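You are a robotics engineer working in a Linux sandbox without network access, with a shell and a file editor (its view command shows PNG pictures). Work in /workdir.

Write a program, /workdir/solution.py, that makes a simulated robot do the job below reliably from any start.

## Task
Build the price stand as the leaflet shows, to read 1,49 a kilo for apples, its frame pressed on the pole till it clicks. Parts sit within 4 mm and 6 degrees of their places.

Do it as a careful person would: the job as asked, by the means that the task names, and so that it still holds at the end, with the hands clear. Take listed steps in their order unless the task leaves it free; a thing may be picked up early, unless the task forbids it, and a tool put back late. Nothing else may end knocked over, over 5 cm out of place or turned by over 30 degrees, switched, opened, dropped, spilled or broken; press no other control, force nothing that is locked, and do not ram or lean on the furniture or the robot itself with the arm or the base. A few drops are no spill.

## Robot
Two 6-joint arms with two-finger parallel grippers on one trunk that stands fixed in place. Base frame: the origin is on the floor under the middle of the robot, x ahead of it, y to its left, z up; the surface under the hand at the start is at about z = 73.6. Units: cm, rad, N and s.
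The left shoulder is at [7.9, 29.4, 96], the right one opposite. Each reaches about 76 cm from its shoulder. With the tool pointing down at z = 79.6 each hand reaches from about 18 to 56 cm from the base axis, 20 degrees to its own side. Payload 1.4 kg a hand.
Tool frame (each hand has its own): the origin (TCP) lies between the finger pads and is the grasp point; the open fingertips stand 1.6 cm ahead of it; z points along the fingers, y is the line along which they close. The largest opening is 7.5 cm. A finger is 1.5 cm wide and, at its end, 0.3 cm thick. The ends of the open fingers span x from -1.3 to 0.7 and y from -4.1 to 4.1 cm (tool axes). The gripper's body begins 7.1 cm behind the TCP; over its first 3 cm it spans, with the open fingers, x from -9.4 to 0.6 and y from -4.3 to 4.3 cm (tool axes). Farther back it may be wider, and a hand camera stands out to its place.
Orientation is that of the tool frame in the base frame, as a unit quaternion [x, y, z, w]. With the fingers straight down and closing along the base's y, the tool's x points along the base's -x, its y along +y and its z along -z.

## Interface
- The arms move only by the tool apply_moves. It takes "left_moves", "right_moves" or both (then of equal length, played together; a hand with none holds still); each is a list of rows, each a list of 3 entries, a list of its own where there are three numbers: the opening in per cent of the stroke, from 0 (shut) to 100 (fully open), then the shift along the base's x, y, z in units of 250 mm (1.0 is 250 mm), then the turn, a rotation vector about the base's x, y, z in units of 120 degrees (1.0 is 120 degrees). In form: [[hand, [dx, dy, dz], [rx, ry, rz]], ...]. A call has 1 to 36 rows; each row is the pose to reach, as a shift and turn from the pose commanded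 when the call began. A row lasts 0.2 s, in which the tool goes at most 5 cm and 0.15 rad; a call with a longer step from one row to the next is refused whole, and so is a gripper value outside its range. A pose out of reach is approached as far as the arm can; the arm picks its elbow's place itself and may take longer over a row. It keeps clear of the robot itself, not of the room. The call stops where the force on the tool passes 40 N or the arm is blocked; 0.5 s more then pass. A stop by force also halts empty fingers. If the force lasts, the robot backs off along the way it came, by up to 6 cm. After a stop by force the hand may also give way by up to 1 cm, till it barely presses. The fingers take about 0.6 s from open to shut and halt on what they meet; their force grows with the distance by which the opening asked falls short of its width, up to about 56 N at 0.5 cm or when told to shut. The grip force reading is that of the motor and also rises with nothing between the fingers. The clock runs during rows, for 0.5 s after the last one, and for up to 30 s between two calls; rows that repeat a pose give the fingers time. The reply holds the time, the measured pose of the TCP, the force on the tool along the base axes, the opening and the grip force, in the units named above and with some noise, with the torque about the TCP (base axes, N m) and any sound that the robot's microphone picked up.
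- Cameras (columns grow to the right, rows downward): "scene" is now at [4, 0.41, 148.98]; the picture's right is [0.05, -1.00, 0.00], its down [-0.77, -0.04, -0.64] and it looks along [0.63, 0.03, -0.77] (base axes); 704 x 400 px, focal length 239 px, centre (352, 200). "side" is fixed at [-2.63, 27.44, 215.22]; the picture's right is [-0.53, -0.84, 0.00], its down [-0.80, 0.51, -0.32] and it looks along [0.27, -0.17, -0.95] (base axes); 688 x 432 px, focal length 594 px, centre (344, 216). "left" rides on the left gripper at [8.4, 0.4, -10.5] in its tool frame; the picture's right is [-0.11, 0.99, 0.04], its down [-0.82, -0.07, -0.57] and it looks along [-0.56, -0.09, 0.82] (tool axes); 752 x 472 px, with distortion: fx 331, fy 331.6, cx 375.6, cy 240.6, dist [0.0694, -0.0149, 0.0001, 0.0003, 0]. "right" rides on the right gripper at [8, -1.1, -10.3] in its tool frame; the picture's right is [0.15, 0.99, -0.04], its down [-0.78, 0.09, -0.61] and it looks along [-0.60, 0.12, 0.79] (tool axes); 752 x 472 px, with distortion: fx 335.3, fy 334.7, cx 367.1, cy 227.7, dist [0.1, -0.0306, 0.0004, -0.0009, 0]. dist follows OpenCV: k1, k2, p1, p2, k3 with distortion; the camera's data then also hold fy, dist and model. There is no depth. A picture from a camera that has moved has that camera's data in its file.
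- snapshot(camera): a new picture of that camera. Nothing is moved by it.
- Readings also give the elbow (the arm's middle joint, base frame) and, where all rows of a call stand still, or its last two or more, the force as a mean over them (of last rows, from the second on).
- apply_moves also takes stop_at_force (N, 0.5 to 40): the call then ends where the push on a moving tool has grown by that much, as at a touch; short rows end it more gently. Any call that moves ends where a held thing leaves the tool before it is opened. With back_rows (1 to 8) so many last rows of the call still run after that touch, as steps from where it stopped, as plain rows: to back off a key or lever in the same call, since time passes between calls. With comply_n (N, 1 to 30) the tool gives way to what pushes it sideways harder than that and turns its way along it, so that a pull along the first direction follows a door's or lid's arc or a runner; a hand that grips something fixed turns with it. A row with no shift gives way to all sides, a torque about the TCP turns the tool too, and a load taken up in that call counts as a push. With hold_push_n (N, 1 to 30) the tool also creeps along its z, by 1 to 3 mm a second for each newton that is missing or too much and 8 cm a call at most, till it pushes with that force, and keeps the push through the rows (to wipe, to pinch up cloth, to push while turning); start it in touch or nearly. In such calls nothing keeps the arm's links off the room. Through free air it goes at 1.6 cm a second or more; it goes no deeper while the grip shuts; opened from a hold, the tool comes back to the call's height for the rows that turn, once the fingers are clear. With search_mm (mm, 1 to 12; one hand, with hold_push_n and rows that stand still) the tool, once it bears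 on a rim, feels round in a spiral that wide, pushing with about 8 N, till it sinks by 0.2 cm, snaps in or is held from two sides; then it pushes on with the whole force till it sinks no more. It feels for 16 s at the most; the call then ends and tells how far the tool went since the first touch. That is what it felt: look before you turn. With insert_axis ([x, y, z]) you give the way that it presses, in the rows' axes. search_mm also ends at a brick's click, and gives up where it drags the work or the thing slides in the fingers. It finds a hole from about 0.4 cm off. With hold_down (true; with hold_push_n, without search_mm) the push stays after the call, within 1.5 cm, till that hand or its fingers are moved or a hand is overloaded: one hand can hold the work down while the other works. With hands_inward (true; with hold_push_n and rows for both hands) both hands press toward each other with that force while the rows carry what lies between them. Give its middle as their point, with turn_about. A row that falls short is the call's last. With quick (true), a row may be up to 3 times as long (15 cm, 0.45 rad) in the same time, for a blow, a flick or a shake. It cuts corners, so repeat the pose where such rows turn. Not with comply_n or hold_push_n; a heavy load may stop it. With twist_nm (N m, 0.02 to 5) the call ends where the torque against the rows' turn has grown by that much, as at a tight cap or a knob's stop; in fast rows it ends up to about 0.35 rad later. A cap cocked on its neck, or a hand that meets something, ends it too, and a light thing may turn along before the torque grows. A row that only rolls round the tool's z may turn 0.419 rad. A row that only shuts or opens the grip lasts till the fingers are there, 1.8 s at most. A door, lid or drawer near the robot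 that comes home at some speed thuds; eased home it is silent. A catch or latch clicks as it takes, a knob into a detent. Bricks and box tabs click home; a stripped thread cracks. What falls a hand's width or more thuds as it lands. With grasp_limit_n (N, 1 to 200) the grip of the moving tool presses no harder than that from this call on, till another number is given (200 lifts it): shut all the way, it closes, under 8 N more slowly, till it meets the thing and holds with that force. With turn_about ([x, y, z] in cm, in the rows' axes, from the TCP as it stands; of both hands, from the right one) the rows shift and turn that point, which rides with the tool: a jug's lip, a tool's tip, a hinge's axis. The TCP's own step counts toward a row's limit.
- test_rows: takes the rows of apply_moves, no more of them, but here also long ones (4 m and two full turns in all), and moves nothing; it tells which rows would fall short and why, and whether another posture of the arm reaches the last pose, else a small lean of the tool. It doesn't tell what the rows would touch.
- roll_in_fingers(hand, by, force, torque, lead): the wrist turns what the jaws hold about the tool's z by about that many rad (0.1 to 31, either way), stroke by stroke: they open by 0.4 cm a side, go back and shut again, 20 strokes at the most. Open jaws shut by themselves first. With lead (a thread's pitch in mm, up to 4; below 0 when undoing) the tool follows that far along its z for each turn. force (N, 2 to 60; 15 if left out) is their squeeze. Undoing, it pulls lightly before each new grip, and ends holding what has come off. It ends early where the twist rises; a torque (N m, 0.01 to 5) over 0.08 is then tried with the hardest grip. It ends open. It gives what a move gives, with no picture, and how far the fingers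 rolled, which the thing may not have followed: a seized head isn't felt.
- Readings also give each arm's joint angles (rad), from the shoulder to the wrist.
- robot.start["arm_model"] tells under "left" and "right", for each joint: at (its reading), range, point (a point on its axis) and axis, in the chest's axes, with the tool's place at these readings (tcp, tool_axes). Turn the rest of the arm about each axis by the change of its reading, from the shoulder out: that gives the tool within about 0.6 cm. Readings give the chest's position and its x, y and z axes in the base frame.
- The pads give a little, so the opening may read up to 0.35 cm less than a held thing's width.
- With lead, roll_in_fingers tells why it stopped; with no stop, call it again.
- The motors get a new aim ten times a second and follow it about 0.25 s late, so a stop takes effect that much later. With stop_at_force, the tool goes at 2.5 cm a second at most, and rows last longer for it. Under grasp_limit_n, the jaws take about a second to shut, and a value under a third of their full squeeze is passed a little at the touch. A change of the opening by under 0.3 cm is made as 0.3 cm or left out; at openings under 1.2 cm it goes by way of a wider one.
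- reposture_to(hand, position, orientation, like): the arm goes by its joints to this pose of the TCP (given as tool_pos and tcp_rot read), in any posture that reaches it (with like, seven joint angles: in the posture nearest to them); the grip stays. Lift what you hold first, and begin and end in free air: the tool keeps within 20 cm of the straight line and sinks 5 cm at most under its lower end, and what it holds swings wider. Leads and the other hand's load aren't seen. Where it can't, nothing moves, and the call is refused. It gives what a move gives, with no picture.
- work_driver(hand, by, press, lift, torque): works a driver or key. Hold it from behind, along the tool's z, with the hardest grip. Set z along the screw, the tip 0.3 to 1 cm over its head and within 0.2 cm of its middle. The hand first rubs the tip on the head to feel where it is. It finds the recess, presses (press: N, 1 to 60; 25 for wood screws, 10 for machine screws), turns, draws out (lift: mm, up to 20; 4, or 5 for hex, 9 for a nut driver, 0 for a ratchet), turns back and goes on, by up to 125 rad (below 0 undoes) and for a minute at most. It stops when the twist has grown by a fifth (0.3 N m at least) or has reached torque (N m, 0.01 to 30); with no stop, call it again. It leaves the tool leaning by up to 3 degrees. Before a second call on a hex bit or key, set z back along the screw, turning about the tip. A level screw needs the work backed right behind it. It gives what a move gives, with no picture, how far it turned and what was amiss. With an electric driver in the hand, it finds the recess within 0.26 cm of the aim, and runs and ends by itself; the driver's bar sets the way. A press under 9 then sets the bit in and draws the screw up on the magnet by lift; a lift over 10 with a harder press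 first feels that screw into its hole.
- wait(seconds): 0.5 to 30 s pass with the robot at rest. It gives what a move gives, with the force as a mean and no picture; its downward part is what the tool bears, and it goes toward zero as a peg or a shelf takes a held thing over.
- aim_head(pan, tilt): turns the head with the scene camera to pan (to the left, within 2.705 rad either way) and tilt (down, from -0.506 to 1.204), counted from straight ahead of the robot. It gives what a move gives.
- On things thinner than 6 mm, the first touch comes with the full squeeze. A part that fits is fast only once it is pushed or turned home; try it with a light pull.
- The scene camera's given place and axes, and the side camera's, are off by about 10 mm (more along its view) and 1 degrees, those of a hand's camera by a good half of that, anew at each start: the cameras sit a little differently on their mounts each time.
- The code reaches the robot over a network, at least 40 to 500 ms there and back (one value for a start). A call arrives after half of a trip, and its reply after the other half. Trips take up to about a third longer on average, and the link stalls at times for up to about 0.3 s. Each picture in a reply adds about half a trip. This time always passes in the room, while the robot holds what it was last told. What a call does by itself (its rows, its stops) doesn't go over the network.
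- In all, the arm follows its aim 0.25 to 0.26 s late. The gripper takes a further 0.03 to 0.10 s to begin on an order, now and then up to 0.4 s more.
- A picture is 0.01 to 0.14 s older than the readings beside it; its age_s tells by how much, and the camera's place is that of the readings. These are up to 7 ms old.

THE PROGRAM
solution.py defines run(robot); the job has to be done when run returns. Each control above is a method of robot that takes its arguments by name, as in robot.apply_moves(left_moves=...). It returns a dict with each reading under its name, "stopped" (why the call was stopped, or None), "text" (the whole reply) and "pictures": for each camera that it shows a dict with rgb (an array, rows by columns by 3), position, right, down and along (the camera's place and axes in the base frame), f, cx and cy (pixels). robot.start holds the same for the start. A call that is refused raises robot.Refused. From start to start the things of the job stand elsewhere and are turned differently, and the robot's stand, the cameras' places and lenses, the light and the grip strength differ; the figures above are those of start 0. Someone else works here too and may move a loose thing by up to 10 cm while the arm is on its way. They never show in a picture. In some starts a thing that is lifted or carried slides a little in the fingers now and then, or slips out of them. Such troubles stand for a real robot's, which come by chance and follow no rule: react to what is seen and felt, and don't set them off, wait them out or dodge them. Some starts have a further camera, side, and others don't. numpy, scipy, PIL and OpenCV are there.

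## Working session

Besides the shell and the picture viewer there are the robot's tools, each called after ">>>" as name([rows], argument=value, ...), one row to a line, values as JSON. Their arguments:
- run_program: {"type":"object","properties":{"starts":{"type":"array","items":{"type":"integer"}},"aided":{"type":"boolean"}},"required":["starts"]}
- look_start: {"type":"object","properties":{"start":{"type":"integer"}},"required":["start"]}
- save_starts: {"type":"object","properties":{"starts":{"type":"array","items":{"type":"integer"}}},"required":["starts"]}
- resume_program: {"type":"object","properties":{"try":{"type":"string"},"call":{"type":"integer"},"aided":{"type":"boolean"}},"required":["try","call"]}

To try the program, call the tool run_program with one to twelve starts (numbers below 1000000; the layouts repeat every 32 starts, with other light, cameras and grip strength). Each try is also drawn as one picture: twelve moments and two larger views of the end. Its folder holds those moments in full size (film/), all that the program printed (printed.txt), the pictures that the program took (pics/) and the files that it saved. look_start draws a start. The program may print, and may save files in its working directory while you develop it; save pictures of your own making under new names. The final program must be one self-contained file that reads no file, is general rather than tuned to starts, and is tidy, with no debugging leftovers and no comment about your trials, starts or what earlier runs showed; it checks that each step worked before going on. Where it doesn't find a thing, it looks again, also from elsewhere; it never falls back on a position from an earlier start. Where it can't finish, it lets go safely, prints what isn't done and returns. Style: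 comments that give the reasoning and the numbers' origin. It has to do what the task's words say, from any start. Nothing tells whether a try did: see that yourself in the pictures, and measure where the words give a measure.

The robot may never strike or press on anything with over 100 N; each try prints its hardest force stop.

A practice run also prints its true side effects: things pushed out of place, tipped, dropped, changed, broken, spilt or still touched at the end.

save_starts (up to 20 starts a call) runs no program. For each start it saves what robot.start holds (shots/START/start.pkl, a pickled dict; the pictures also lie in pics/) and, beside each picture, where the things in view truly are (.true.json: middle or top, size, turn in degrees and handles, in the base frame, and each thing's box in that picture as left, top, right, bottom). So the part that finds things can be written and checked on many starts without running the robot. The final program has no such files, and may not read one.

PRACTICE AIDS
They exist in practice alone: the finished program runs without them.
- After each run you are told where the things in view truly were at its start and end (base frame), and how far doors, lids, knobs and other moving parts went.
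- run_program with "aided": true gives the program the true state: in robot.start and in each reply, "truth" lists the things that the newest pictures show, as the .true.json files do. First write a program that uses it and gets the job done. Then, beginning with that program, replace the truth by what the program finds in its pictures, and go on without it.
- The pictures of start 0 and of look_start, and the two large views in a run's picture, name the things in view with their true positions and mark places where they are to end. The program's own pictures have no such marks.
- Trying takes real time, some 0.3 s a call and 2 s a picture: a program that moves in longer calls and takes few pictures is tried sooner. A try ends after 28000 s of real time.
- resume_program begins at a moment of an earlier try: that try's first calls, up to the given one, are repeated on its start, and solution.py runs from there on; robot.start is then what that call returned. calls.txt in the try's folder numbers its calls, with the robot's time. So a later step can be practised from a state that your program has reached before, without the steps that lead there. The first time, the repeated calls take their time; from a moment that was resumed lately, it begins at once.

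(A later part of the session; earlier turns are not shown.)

```bash
cd /workdir; cat > tab2.py <<'E'
import json,glob,pickle
for s in range(32):
    T={}
    for f in glob.glob(f'shots/{s}/pics/*.true.json'):
        for t in json.load(open(f))['things']: T[t['name']]=t
    o=f'{s:2d} '
    for n in ['price stand foot','square pole','price frame','parts board','tile rack']:
        t=T.get(n)
        if t: o+=f"| {n.split()[-1]} {t['centre'][0]:.0f},{t['centre'][1]:.0f} y{t['yaw']:.0f} t{t['tilt']} "
        else: o+='| none '
    t=T.get('price frame'); f=T['price stand foot']
    o+=f" s={f['size'][0]} fz={[round(z-f['foot_top_z'][0],1) for z in t['foot_top_z']] if t else None}"
    print(o)
E
python3 tab2.py
python3 - <<'E'
from PIL import Image
import json
# montage of side-cam crops around the frame
W=Image.new('RGB',(8*230,4*230))
for s in range(32):
    T={t['name']:t for t in json.load(open(f'/workdir/shots/{s}/pics/000_side.true.json'))['things']}
    im=Image.open(f'/workdir/shots/{s}/pics/000_side.png')
    t=T.get('price frame') or T.get('parts board')
    b=t['box'];cx,cy=(b[0]+b[2])/2,(b[1]+b[3])/2
    W.paste(im.crop((cx-57,cy-57,cx+58,cy+58)).resize((230,230),Image.LANCZOS),((s%8)*230,(s//8)*230))
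W.save('/workdir/pics/m.png')
E
```

```text
 0 | foot 42,10 y-28 t0 | pole 41,26 y-90 t0 | frame 36,46 y-48 t90 | board 40,37 y-87 t0 | rack 45,-20 y-76 t0  s=12.5 fz=[1.0, 3.1]
 1 | foot 41,-0 y-21 t0 | pole 51,10 y-167 t0 | frame 40,26 y-130 t94 | board 50,21 y-86 t0 | rack 47,-30 y-99 t0  s=12.9 fz=[-0.1, 3.7]
 2 | foot 40,0 y159 t0 | pole 47,15 y0 t0 | frame 38,34 y15 t94 | board 46,26 y-85 t0 | rack 50,-20 y-54 t0  s=13.1 fz=[-0.1, 4.0]
 3 | foot 52,4 y-58 t0 | pole 52,18 y-83 t0 | frame 42,37 y51 t86 | board 51,30 y-83 t0 | rack 48,-21 y-69 t0  s=12.9 fz=[-0.2, 3.9]
 4 | foot 53,2 y47 t0 | pole 54,24 y15 t0 | frame 43,20 y9 t90 | board 53,32 y-81 t0 | rack 45,-21 y-82 t0  s=12.3 fz=[0.0, 3.2]
 5 | foot 33,-3 y-1 t0 | pole 54,3 y-83 t0 | frame 35,24 y96 t90 | board 53,15 y-83 t0 | rack 47,-19 y-111 t0  s=13.0 fz=[0.0, 2.2]
 6 | foot 57,9 y59 t0 | pole 54,24 y-1 t0 | frame 42,11 y-68 t90 | board 54,34 y-85 t0 | rack 41,-14 y-106 t0  s=13.8 fz=[0.0, 2.3]
 7 | foot 56,-3 y160 t0 | pole 46,20 y-124 t0 | frame 39,-4 y82 t90 | board 50,30 y-116 t0 | rack 53,-26 y-83 t0  s=12.3 fz=[0.0, 2.1]
 8 | foot 48,-2 y-6 t0 | pole 45,16 y-23 t0 | frame 38,24 y157 t90 | board 48,25 y-107 t0 | rack 46,-23 y-126 t0  s=12.0 fz=[0.0, 3.4]
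 9 | foot 34,-6 y93 t0 | pole 47,9 y15 t0 | frame 35,20 y-32 t93 | board 45,20 y-78 t0 | rack 39,-30 y-69 t0  s=12.9 fz=[-0.1, 3.7]
10 | foot 58,8 y134 t0 | pole 47,24 y-110 t0 | frame 35,25 y-108 t90 | board 50,36 y-104 t0 | rack 46,-18 y-79 t0  s=13.5 fz=[0.0, 2.3]
11 | foot 51,1 y175 t0 | pole 46,15 y-81 t0 | frame 74,32 y93 t90 | board 46,26 y-89 t0 | rack 42,-24 y-78 t0  s=12.6 fz=[0.0, 2.1]
12 | foot 46,-3 y-3 t0 | pole 51,17 y-84 t0 | frame 66,23 y92 t90 | board 52,28 y-91 t0 | rack 56,-28 y-79 t0  s=13.3 fz=[0.0, 2.3]
13 | foot 52,-3 y2 t0 | pole 47,20 y174 t0 | frame 36,32 y-41 t93 | board 46,31 y-87 t0 | rack 47,-24 y-88 t0  s=13.3 fz=[-0.1, 3.7]
14 | foot 38,9 y4 t0 | pole 42,21 y92 t0 | frame 32,31 y103 t83 | board 41,33 y-82 t0 | rack 39,-14 y-72 t0  s=13.3 fz=[-0.3, 3.5]
15 | foot 36,10 y-6 t0 | pole 46,22 y160 t0 | frame 41,35 y-19 t89 | board 51,32 y-118 t0 | rack 46,-21 y-112 t0  s=12.6 fz=[0.0, 3.5]
16 | foot 45,2 y-135 t0 | pole 44,16 y-99 t0 | frame 58,24 y87 t90 | board 45,29 y-94 t0 | rack 46,-25 y-127 t0  s=14.1 fz=[0.0, 2.4]
17 | foot 45,6 y-105 t0 | pole 57,21 y1 t0 | frame 48,32 y-120 t95 | board 58,33 y-96 t0 | rack 40,-16 y-64 t0  s=13.1 fz=[-0.1, 3.6]
18 | foot 29,12 y178 t0 | pole 42,28 y-163 t0 | frame 30,33 y-80 t98 | board 38,39 y-68 t0 | rack 47,-15 y-108 t0  s=13.5 fz=[-0.2, 3.7]
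19 | foot 58,-1 y98 t0 | pole 58,22 y-64 t0 | frame 39,13 y-138 t90 | board 54,29 y-61 t0 | rack 47,-22 y-120 t0  s=12.0 fz=[0.0, 2.0]
20 | foot 47,8 y-95 t0 | pole 48,30 y152 t0 | frame 42,46 y18 t83 | board 54,38 y-122 t0 | rack 48,-18 y-82 t0  s=13.8 fz=[-0.3, 3.6]
21 | foot 38,-8 y-3 t0 | pole 58,3 y89 t0 | frame 49,28 y32 t81 | board 59,14 y-97 t0 | rack 51,-31 y-137 t0  s=13.2 fz=[-0.3, 3.7]
22 | foot 40,8 y143 t0 | pole 42,29 y-162 t0 | frame 32,35 y-159 t94 | board 40,41 y-77 t0 | rack 46,-18 y-115 t0  s=14.0 fz=[-0.1, 4.2]
23 | foot 36,6 y-176 t0 | pole 45,35 y45 t0 | frame 34,30 y69 t90 | board 38,44 y-51 t0 | rack 54,0 y-96 t0  s=12.6 fz=[0.0, 3.3]
24 | foot 49,7 y40 t0 | pole 42,25 y80 t0 | frame 66,21 y92 t90 | board 44,36 y-100 t0 | rack 47,-16 y-88 t0  s=12.9 fz=[0.0, 2.2]
25 | foot 41,10 y-117 t0 | pole 52,23 y160 t0 | frame 34,47 y100 t90 | board 56,33 y-108 t0 | rack 42,-21 y-84 t0  s=12.4 fz=[0.0, 2.1]
26 | foot 34,-2 y-10 t0 | pole 52,17 y71 t0 | frame 34,21 y-35 t90 | board 54,25 y-101 t0 | rack 34,-22 y-94 t0  s=12.3 fz=[0.0, 2.1]
27 | foot 58,8 y93 t0 | pole 52,20 y105 t0 | frame 40,40 y-22 t95 | board 50,30 y-76 t0 | rack 50,-21 y-85 t0  s=12.3 fz=[-0.1, 3.9]
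28 | foot 38,8 y11 t0 | pole 41,20 y69 t0 | frame 37,36 y11 t88 | board 45,30 y-111 t0 | rack 47,-22 y-46 t0  s=12.1 fz=[-0.1, 3.4]
29 | foot 41,-12 y-19 t0 | pole 49,9 y106 t0 | frame 38,24 y42 t90 | board 47,21 y-82 t0 | rack 42,-32 y-42 t0  s=13.2 fz=[0.0, 3.8]
30 | foot 49,6 y-101 t0 | pole 58,24 y105 t0 | frame 46,28 y-20 t92 | board 56,36 y-82 t0 | rack 47,-18 y-71 t0  s=13.5 fz=[-0.1, 3.7]
31 | foot 58,-5 y124 t0 | pole 55,16 y106 t0 | frame 41,17 y56 t90 | board 51,27 y-67 t0 | rack 51,-28 y-88 t0  s=13.5 fz=[0.0, 3.4]
```

View /workdir/pics/m.png

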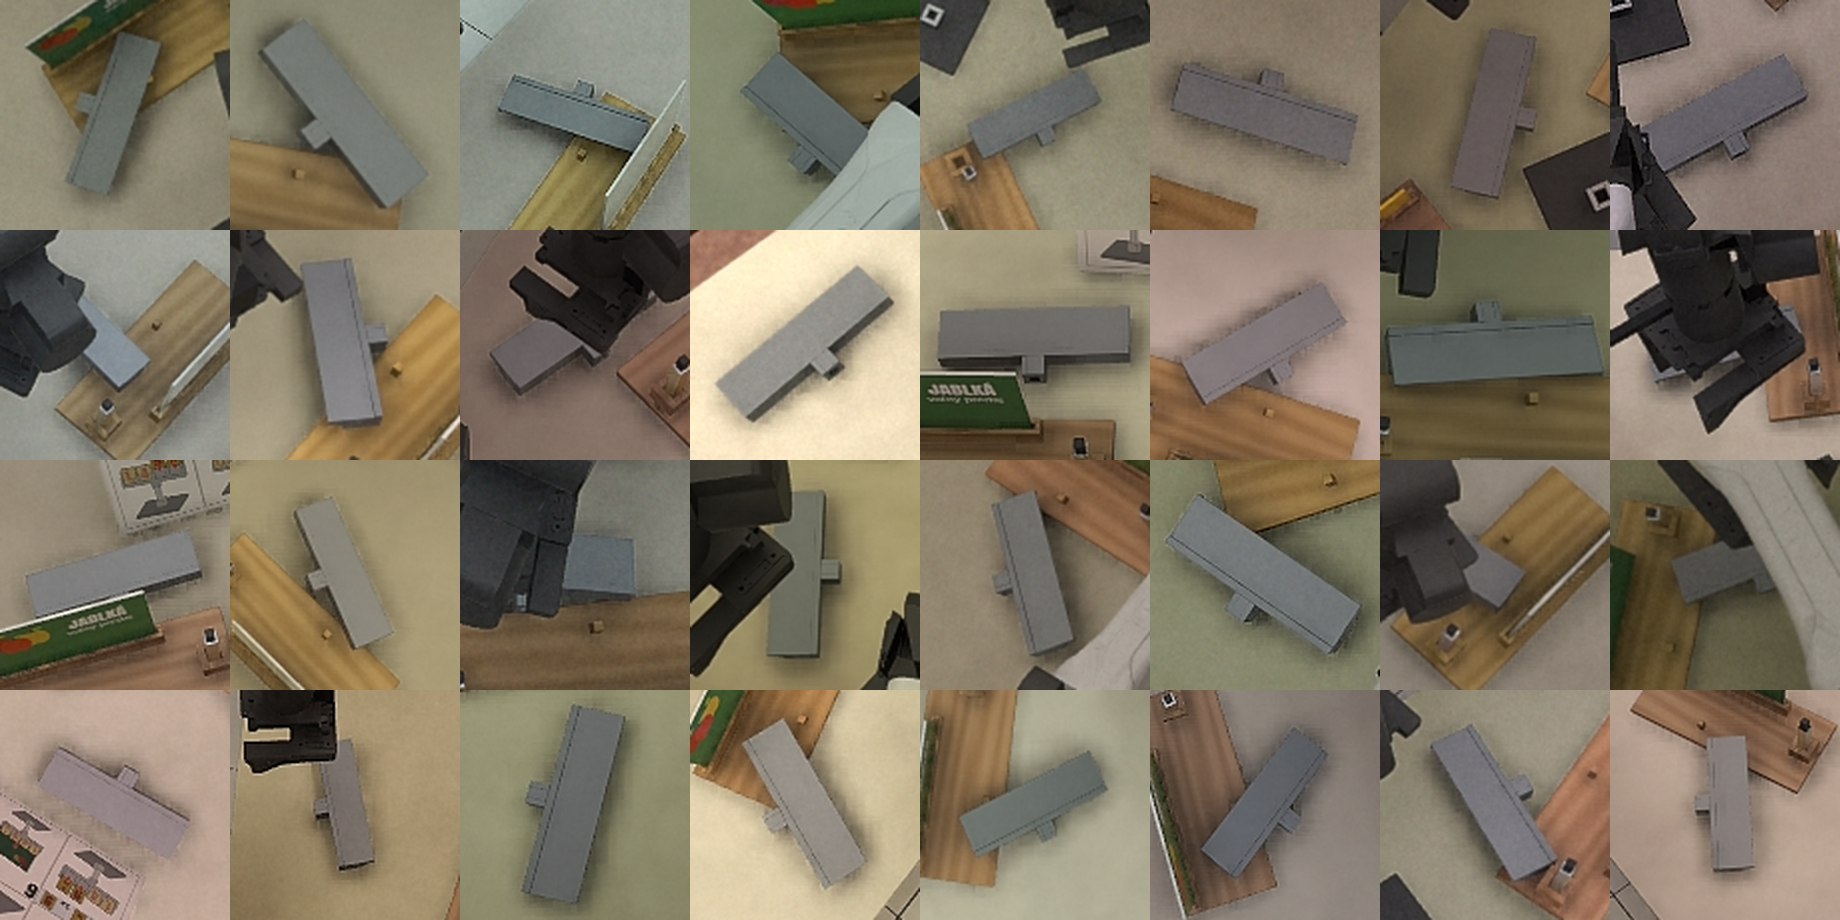

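```bash
mkdir -p /workdir/dev; cd /workdir; cat > dev/base0.py <<'E'
import numpy as np, pickle, cv2
from scipy.spatial.transform import Rotation as Rot
A=np.array
def rv(v): return Rot.from_rotvec(v).as_matrix()
def logR(R): return Rot.from_matrix(R).as_rotvec()
DOWN=np.diag([-1.,1,-1])
class B:
    def __init__(s,robot):
        s.r=robot; s.last=robot.start; s.log=[('start',robot.start)]
        s.cmd={h:s.pose(h) for h in('left','right')}; s.g={'left':100,'right':100}
    def pose(s,h): return A(s.last[h+'_tool_pos'],float),Rot.from_quat(s.last[h+'_tcp_rot']).as_matrix()
    def rows(s,h,p,R,g=None,v=4.,w=.13,hold=0):
        p0,R0=s.cmd[h]; d=A(p,float)-p0; r=logR(R@R0.T)
        n=int(max(1,np.ceil(np.linalg.norm(d)/v),np.ceil(np.linalg.norm(r)/w)))
        g=s.g[h] if g is None else g
        return [[g,list(d*min(1,k/n)/25),list(r*min(1,k/n)/(2*np.pi/3))] for k in range(1,n+1+hold)]
    def go(s,h,p,R,g=None,v=4.,w=.13,hold=0,**kw):
        rows=s.rows(h,p,R,g,v,w,hold)
        s.last=s.r.apply_moves(**{h+'_moves':rows},**kw); s.cmd[h]=(A(p,float),R); s.g[h]=rows[0][0]
        s.log.append(('go',{k:v for k,v in s.last.items() if k!='pictures'}))
        pp,RR=s.pose(h)
        print(h,'go',np.round(p,2),'err',np.round(pp-p,2),np.round(np.degrees(logR(RR@R.T)),1),'F',s.last[h+'_ft_force'],'w',s.last[h+'_width'],s.last['stopped'],list(s.last['pictures']),'t',s.last['t'])
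        return s.last
    def snap(s,c):
        r=s.r.snapshot(camera=c); s.log.append(('snap',r)); return r
    def save(s): pickle.dump(s.log,open('log.pkl','wb'))
def look(robot,h,campos,target,roll=0):
    # tool pose that puts the hand camera at campos looking at target
    st=robot.start; p=A(st[h+'_tool_pos']);R=Rot.from_quat(st[h+'_tcp_rot']).as_matrix();c=st['pictures'][h]
    cp=R.T@(c['position']-p); cR=R.T@np.stack([c['right'],c['down'],c['along']],1)
    z=A(target,float)-campos; z/=np.linalg.norm(z)
    x=np.cross([0,0,1.],z); x/=np.linalg.norm(x); y=np.cross(z,x)
    Rt=np.stack([x,y,z],1)@rv([0,0,roll])@cR.T
    U,_,V=np.linalg.svd(Rt); Rt=U@V
    return A(campos)-Rt@cp,Rt
E
cat dev/base0.py > solution.py; cat >> solution.py <<'E'
def run(robot):
    b=B(robot)
    print([k for k in robot.start])
    r=b.go('left',*look(robot,'left',[30,25,104],[66,18,90])); print(r['text']); print([k for k in r])
    r=b.snap('left'); print(r['text']); print([k for k in r])
    b.go('left',*look(robot,'left',[41,24,104],[66,24,97])); b.snap('left')
    b.go('left',*look(robot,'left',[41,10,104],[66,8,97])); b.snap('left')
    b.go('left',*look(robot,'left',[38,8,96],[66,8,90])); b.snap('left')
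    b.go('left',*look(robot,'left',[38,18,97],[66,22,90])); b.snap('left')
    b.go('left',*look(robot,'left',[32,20,102],[45,20,80]))
    b.go('left',*look(robot,'left',[29,10,95],[42,10,80])); b.snap('left')
    b.go('left',*look(robot,'left',[29,25,102],[42,25,80])); b.snap('left')
    b.go('left',*look(robot,'left',[23,40,102],[37,42,80])); b.snap('left')
    b.go('right',*look(robot,'right',[27,-22,97],[45,-20,80])); b.snap('right')
    b.snap('scene')
    b.save()
E
```

```text
(no output)
```

>>> run_program(starts=[0], aided=true)

```text
start 0: the program ran to its end; ended at 16 s after 20 calls; force stops 0; side effects: none; picture: runs/004_start0/film.png
truly, at the start (base frame, cm): price stand foot middle [42.3, 10.0, 75.1], turned -28.0 degrees; square pole middle [40.8, 26.0, 78.7], turned -90.0 degrees; figure one tile middle [43.0, -27.5, 77.4], turned -76.0 degrees; figure four tile middle [50.2, -25.8, 77.4], turned -76.0 degrees; figure nine tile middle [39.7, -14.1, 77.4], turned -76.0 degrees; kilo tile middle [48.1, -11.6, 77.4], turned -85.0 degrees; apple card middle [44.3, 40.0, 80.6], turned -87.0 degrees; price frame middle [35.9, 45.5, 75.6], turned -48.0 degrees; parts board middle [40.2, 36.9, 75.2], turned -87.0 degrees; leaflet middle [66.5, 15.3, 86.9], turned -84.0 degrees; figure seven tile middle [41.3, -20.8, 77.4], turned -76.0 degrees; tile rack middle [45.0, -19.9, 74.9], turned -76.0 degrees; figure six tile middle [48.6, -19.0, 77.4], turned -76.0 degrees
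truly, at the end (base frame, cm): price stand foot middle [42.3, 10.0, 75.1], turned -28.0 degrees; square pole middle [40.8, 26.0, 78.7], turned -90.0 degrees; figure one tile middle [43.0, -27.5, 77.4], turned -76.0 degrees; figure four tile middle [50.2, -25.8, 77.4], turned -76.0 degrees; figure nine tile middle [39.7, -14.1, 77.4], turned -76.0 degrees; kilo tile middle [48.1, -11.6, 77.4], turned -85.0 degrees; apple card middle [44.3, 40.0, 80.6], turned -87.0 degrees; price frame middle [35.9, 45.5, 75.6], turned -48.0 degrees; figure seven tile middle [41.3, -20.8, 77.4], turned -76.0 degrees; tile rack middle [45.0, -19.9, 74.9], turned -76.0 degrees; figure six tile middle [48.6, -19.0, 77.4], turned -76.0 degrees; parts board middle [40.2, 36.9, 75.2], turned -87.0 degrees
t_grasp_force', 'right_joint angles', 'right_elbow', 'chest position', 'chest axes', 'head pan, tilt', 'truth', 'pictures', 'arm_model']
left go [ 42.77  23.47 100.11] err [-0.55 -0.51 -0.44] [-0.4  2.9  0.4] F [2.1, -0.7, 1.4] w 7.51 None [] t 1.6
t: 1.6
left_tool_pos: [42.22, 22.96, 99.67]
left_tcp_rot: [0.029, 0.962, -0.031, 0.269]
left_ft_force: [2.1, -0.7, 1.4]
left_moment: [-0.03, 0.11, -0.01]
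left_width: 7.51
left_grasp_force: 0.1
left_joint angles: [0.188, 0.033, 0.0, 1.775, 0.785, 1.595, 0.122]
left_elbow: [8.79, 29.5, 122.4]
right_tool_pos: [27.53, -44.4, 100.76]
right_tcp_rot: [0.006, 1.0, -0.002, -0.007]
right_ft_force: [-0.2, -0.3, -0.3]
right_moment: [0.0, 0.02, 0.02]
right_width: 7.51
right_grasp_force: 0.1
right_joint angles: [-0.503, 0.108, 0.0, 1.606, 1.44, 1.581, -0.49]
right_elbow: [10.21, -32.29, 122.2]
left joints allow a turn about the tool's z of: [2.269, -1.92]
chest position: [-0.01, -0.0, 96.0]
chest axes: [[1.0, 0.0, 0.0], [0.0, 1.0, 0.0], [0.0, 0.0, 1.0]]
head pan, tilt: [0.047, 0.881]
['stopped', 'text', 't', 'left_tool_pos', 'left_tcp_rot', 'left_ft_force', 'left_moment', 'left_width', 'left_grasp_force', 'left_joint angles', 'left_elbow', 'right_tool_pos', 'right_tcp_rot', 'right_ft_force', 'right_moment', 'right_width', 'right_grasp_force', 'right_joint angles', 'right_elbow', "left joints allow a turn about the tool's z of", 'chest position', 'chest axes', 'head pan, tilt', 'truth', 'pictures']
taken
['stopped', 'text', 'taken', 'truth', 'pictures']
left go [ 54.13  24.94 101.3 ] err [-1.13 -0.67 -0.34] [ 0.1  1.4 -2.2] F [-2.4, 0.1, -1.4] w 7.51 None [] t 2.9
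left go [ 54.17   9.89 101.31] err [-0.16 -0.49  0.43] [-1.2 -1.2 -1.9] F [-4.3, 1.6, -2.1] w 7.51 None [] t 4.3
left go [51.27  8.94 94.11] err [-1.47  0.5  -2.67] [ 2.8  6.6 -1.8] F [3.7, -1.9, -1.4] w 7.51 None [] t 5.4
left go [50.94 20.8  94.7 ] err [-0.09  0.26 -0.76] [1.3 1.6 1.7] F [3.7, -0.9, 1.0] w 7.51 None [] t 6.7
left go [39.61 20.94 90.96] err [ 0.43 -0.15  0.06] [ 0.9 -2.4  0.5] F [-4.5, -0.7, -1.7] w 7.51 None [] t 8.8
left go [38.47 10.94 85.51] err [-0.42  0.13  1.19] [-0.9  1.5 -1.5] F [0.8, -0.7, 1.5] w 7.51 None [] t 9.9
left go [36.61 25.94 90.96] err [ 0.15  0.31 -1.49] [1.5 0.9 1.6] F [0.6, -0.1, -1.4] w 7.51 None [] t 11.6
left go [30.81 42.06 91.26] err [-0.12 -0.17  0.07] [-0.3  1.9  1.5] F [3.3, 0.7, -0.1] w 7.51 None [] t 13.3
right go [ 36.49 -21.46  88.05] err [-0.79  0.01  0.39] [0.7 1.4 1.5] F [-0.7, -1.0, 0.6] w 7.51 None [] t 15.5
```

```bash
cd /workdir; ls -R runs/004_start0 | head -80; cat runs/004_start0/calls.txt | cut -c1-200| head; python3 - <<'E'
from PIL import Image
import glob
fs=sorted(glob.glob('runs/004_start0/pics/*left.png'))
print(fs)
W=Image.new('RGB',(752*2,472*2))
for i,f in enumerate(fs[-7:-3]):
    W.paste(Image.open(f).rotate(180),((i%2)*752,(i//2)*472))
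W.save('pics/m.png')
E
```

```text
runs/004_start0:
calls.txt
film
film.png
log.pkl
pics
printed.txt
solution.py

runs/004_start0/film:
00_0s.png
01_0s.png
02_5s.png
03_5s.png
04_5s.png
05_12s.png
06_12s.png
07_16s.png
08_16s.png
09_16s.png
10_16s.png
11_16s.png

runs/004_start0/pics:
000_left.json
000_left.png
000_right.json
000_right.png
000_scene.json
000_scene.png
000_side.json
000_side.png
002_left.json
002_left.png
004_left.json
004_left.png
006_left.json
006_left.png
009_left.json
009_left.png
011_left.json
011_left.png
014_left.json
014_left.png
017_left.json
017_left.png
019_left.json
019_left.png
021_right.json
021_right.png
022_scene.json
022_scene.png
1 1.6 s apply_moves
2 1.6 s snapshot
3 2.9 s apply_moves
4 2.9 s snapshot
5 4.3 s apply_moves
6 4.4 s snapshot
7 5.4 s apply_moves
8 5.5 s snapshot
9 6.7 s apply_moves
10 6.8 s snapshot
['runs/004_start0/pics/000_left.png', 'runs/004_start0/pics/002_left.png', 'runs/004_start0/pics/004_left.png', 'runs/004_start0/pics/006_left.png', 'runs/004_start0/pics/009_left.png', 'runs/004_start0/pics/011_left.png', 'runs/004_start0/pics/014_left.png', 'runs/004_start0/pics/017_left.png', 'runs/004_start0/pics/019_left.png']
```

View /workdir/pics/m.png

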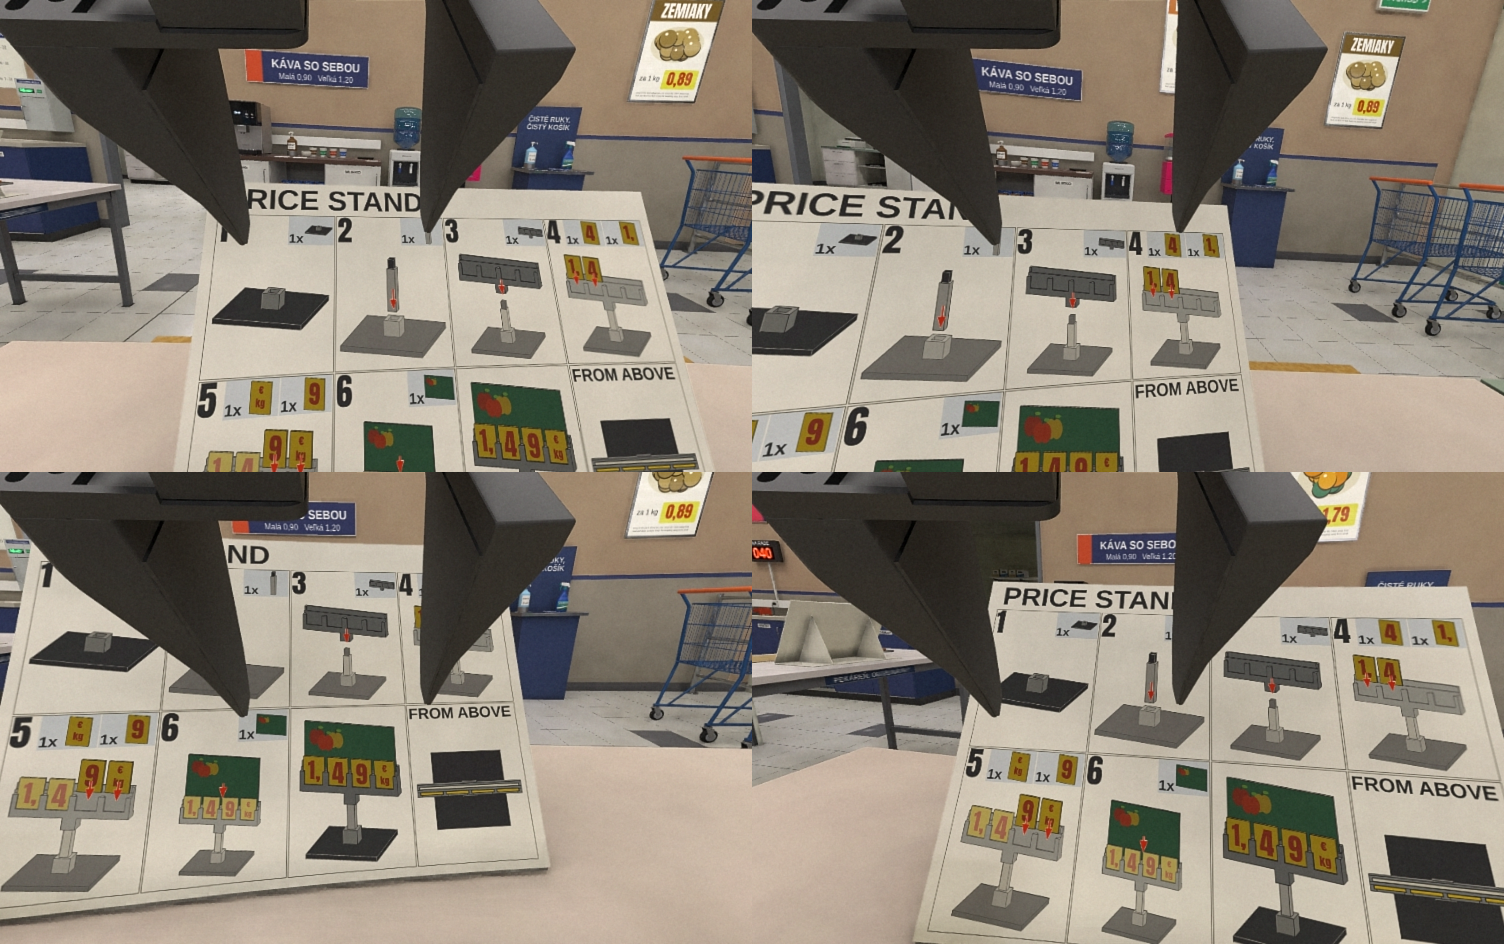

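```bash
cd /workdir; python3 - <<'E'
from PIL import Image
import glob
p='runs/004_start0/pics/'
W=Image.new('RGB',(1600,1100))
W.paste(Image.open(p+'006_left.png').rotate(180).crop((100,220,500,400)).resize((1400,630),Image.LANCZOS),(0,0))
W.paste(Image.open(p+'009_left.png').rotate(180).crop((0,230,540,430)).resize((1269,470),Image.LANCZOS),(0,630))
W.save('pics/m.png')
W=Image.new('RGB',(752*2,472*2))
for i,f in enumerate(['014_left','017_left','019_left','021_right']):
    W.paste(Image.open(p+f+'.png').rotate(180),((i%2)*752,(i//2)*472))
W.save('pics/m2.png')
E
```

```text
(no output)
```

View /workdir/pics/m.png

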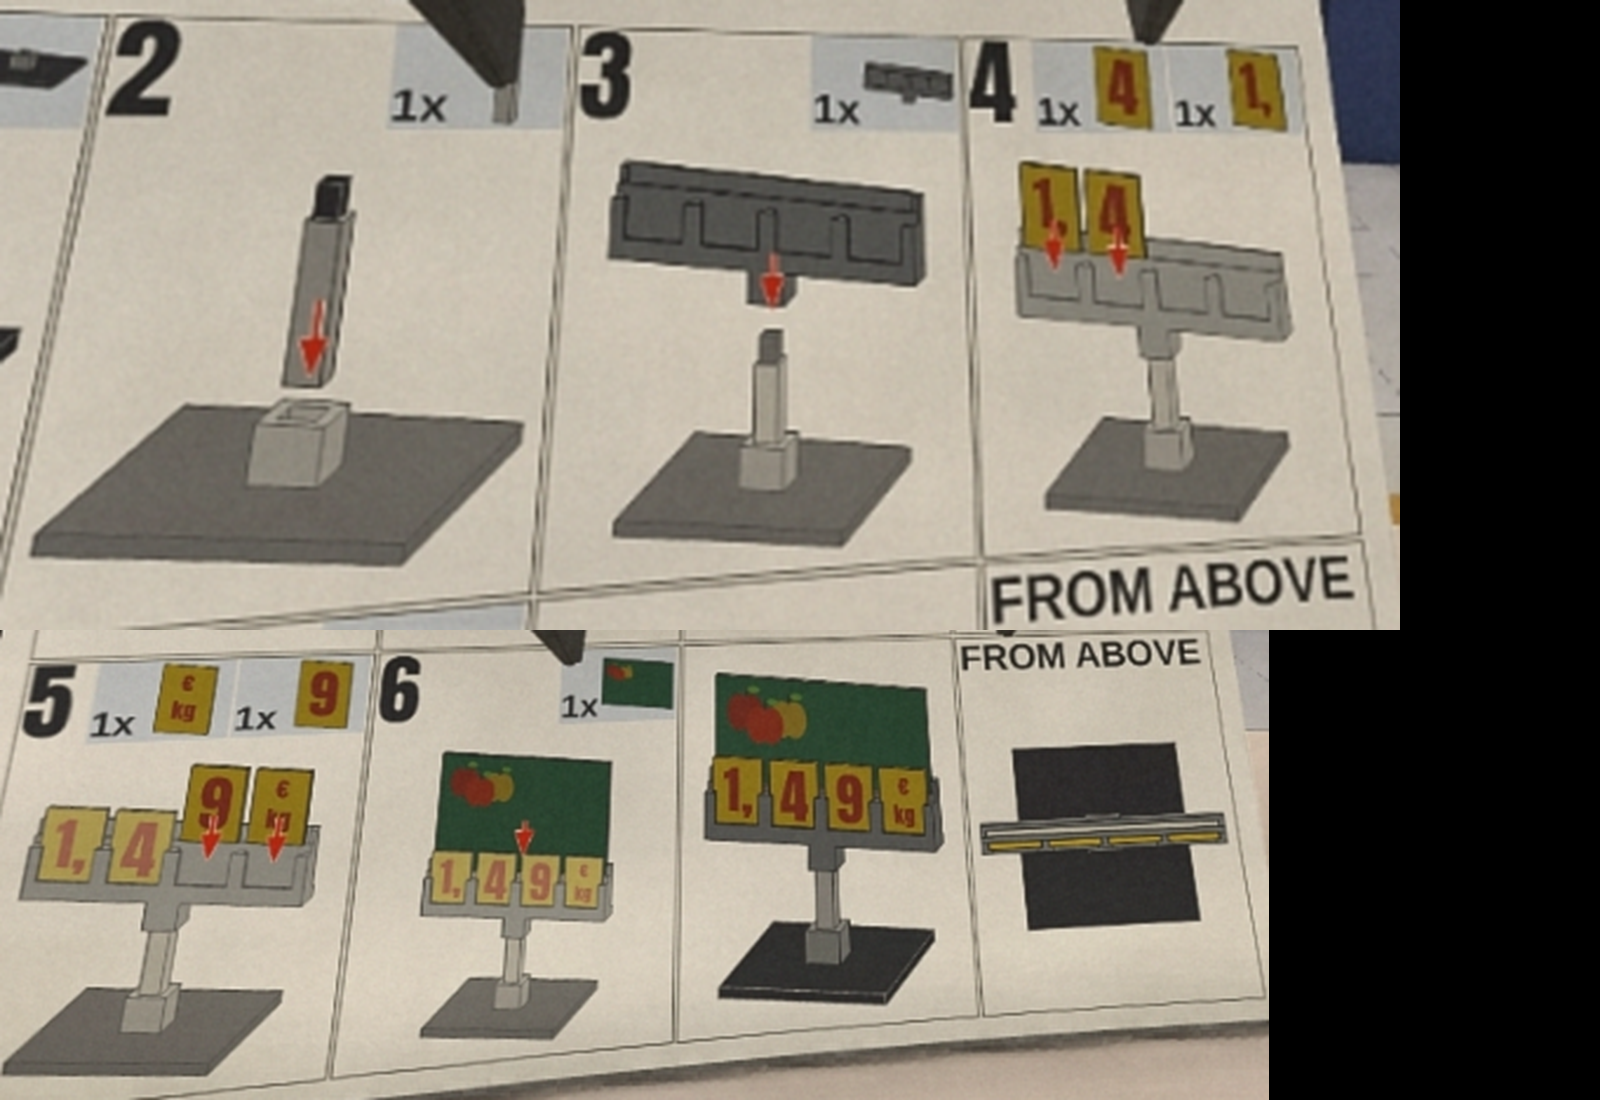

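View /workdir/pics/m2.png

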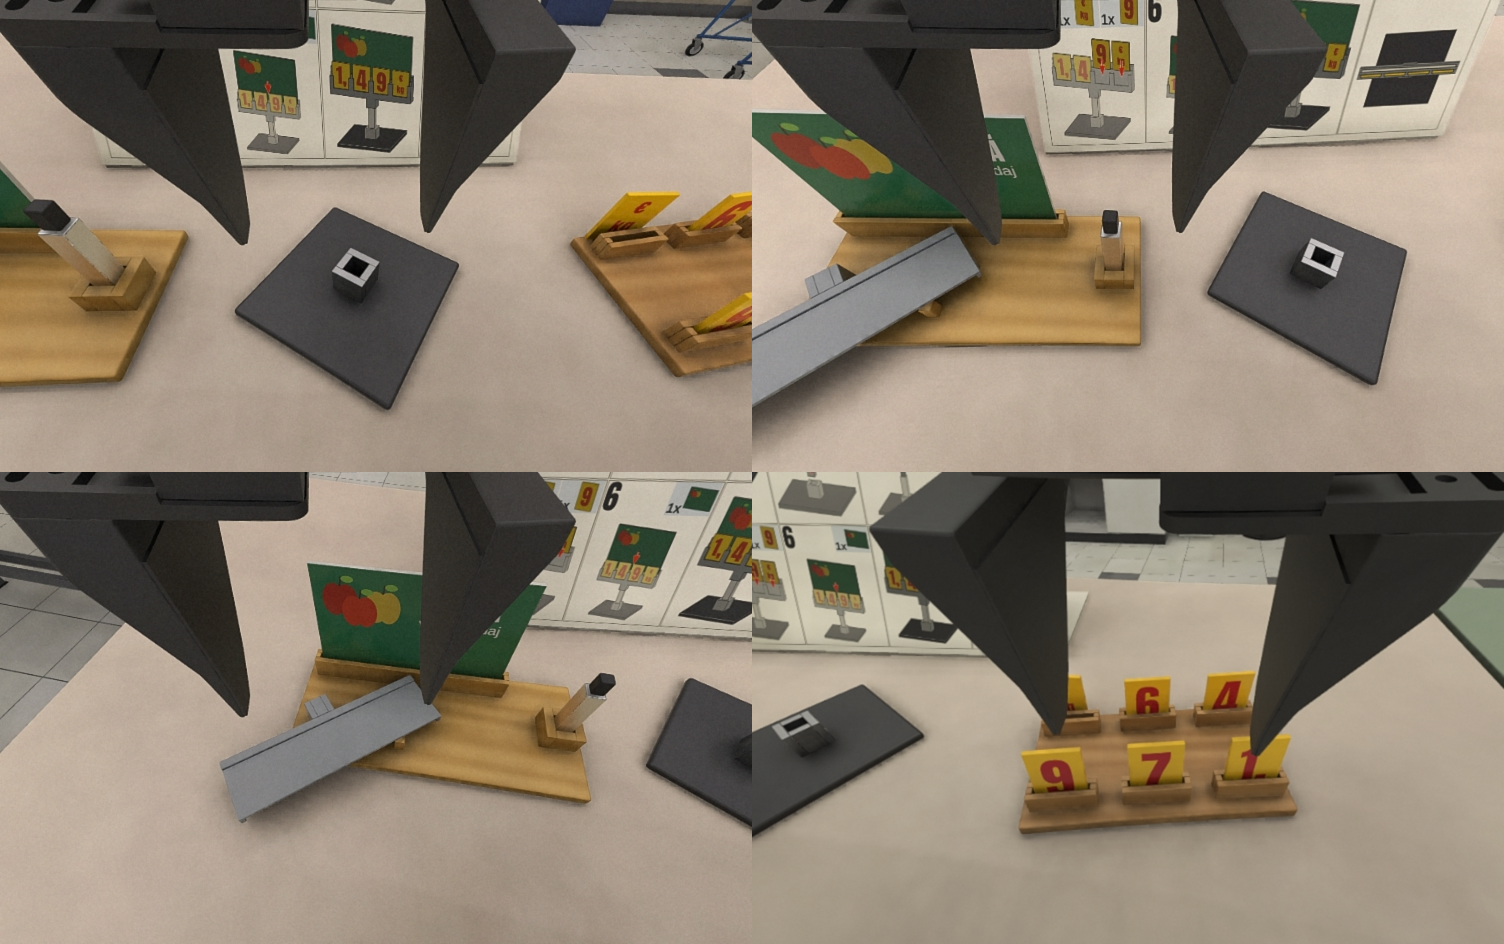

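>>> save_starts(starts=[32,33,34,43,44,48,56,64,65,75,1003,1004,50011,50012,777,778,779,780,781,782])

```text
shots/32: start.pkl, pics/000_scene.true.json, pics/000_right.true.json, pics/000_left.true.json, pics/000_side.true.json
shots/33: start.pkl, pics/000_scene.true.json, pics/000_right.true.json, pics/000_left.true.json, pics/000_side.true.json
shots/34: start.pkl, pics/000_scene.true.json, pics/000_right.true.json, pics/000_left.true.json, pics/000_side.true.json
shots/43: start.pkl, pics/000_scene.true.json, pics/000_right.true.json, pics/000_left.true.json, pics/000_side.true.json
shots/44: start.pkl, pics/000_scene.true.json, pics/000_right.true.json, pics/000_left.true.json, pics/000_side.true.json
shots/48: start.pkl, pics/000_scene.true.json, pics/000_right.true.json, pics/000_left.true.json, pics/000_side.true.json
shots/56: start.pkl, pics/000_scene.true.json, pics/000_right.true.json, pics/000_left.true.json, pics/000_side.true.json
shots/64: start.pkl, pics/000_scene.true.json, pics/000_right.true.json, pics/000_left.true.json, pics/000_side.true.json
shots/65: start.pkl, pics/000_scene.true.json, pics/000_right.true.json, pics/000_left.true.json, pics/000_side.true.json
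shots/75: start.pkl, pics/000_scene.true.json, pics/000_right.true.json, pics/000_left.true.json, pics/000_side.true.json
shots/1003: start.pkl, pics/000_scene.true.json, pics/000_right.true.json, pics/000_left.true.json, pics/000_side.true.json
shots/1004: start.pkl, pics/000_scene.true.json, pics/000_right.true.json, pics/000_left.true.json, pics/000_side.true.json
shots/50011: start.pkl, pics/000_scene.true.json, pics/000_right.true.json, pics/000_left.true.json, pics/000_side.true.json
shots/50012: start.pkl, pics/000_scene.true.json, pics/000_right.true.json, pics/000_left.true.json, pics/000_side.true.json
shots/777: start.pkl, pics/000_scene.true.json, pics/000_right.true.json, pics/000_left.true.json, pics/000_side.true.json
shots/778: start.pkl, pics/000_scene.true.json, pics/000_right.true.json, pics/000_left.true.json, pics/000_side.true.json
shots/779: start.pkl, pics/000_scene.true.json, pics/000_right.true.json, pics/000_left.true.json, pics/000_side.true.json
shots/780: start.pkl, pics/000_scene.true.json, pics/000_right.true.json, pics/000_left.true.json, pics/000_side.true.json
shots/781: start.pkl, pics/000_scene.true.json, pics/000_right.true.json, pics/000_left.true.json, pics/000_side.true.json
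shots/782: start.pkl, pics/000_scene.true.json, pics/000_right.true.json, pics/000_left.true.json, pics/000_side.true.json
```

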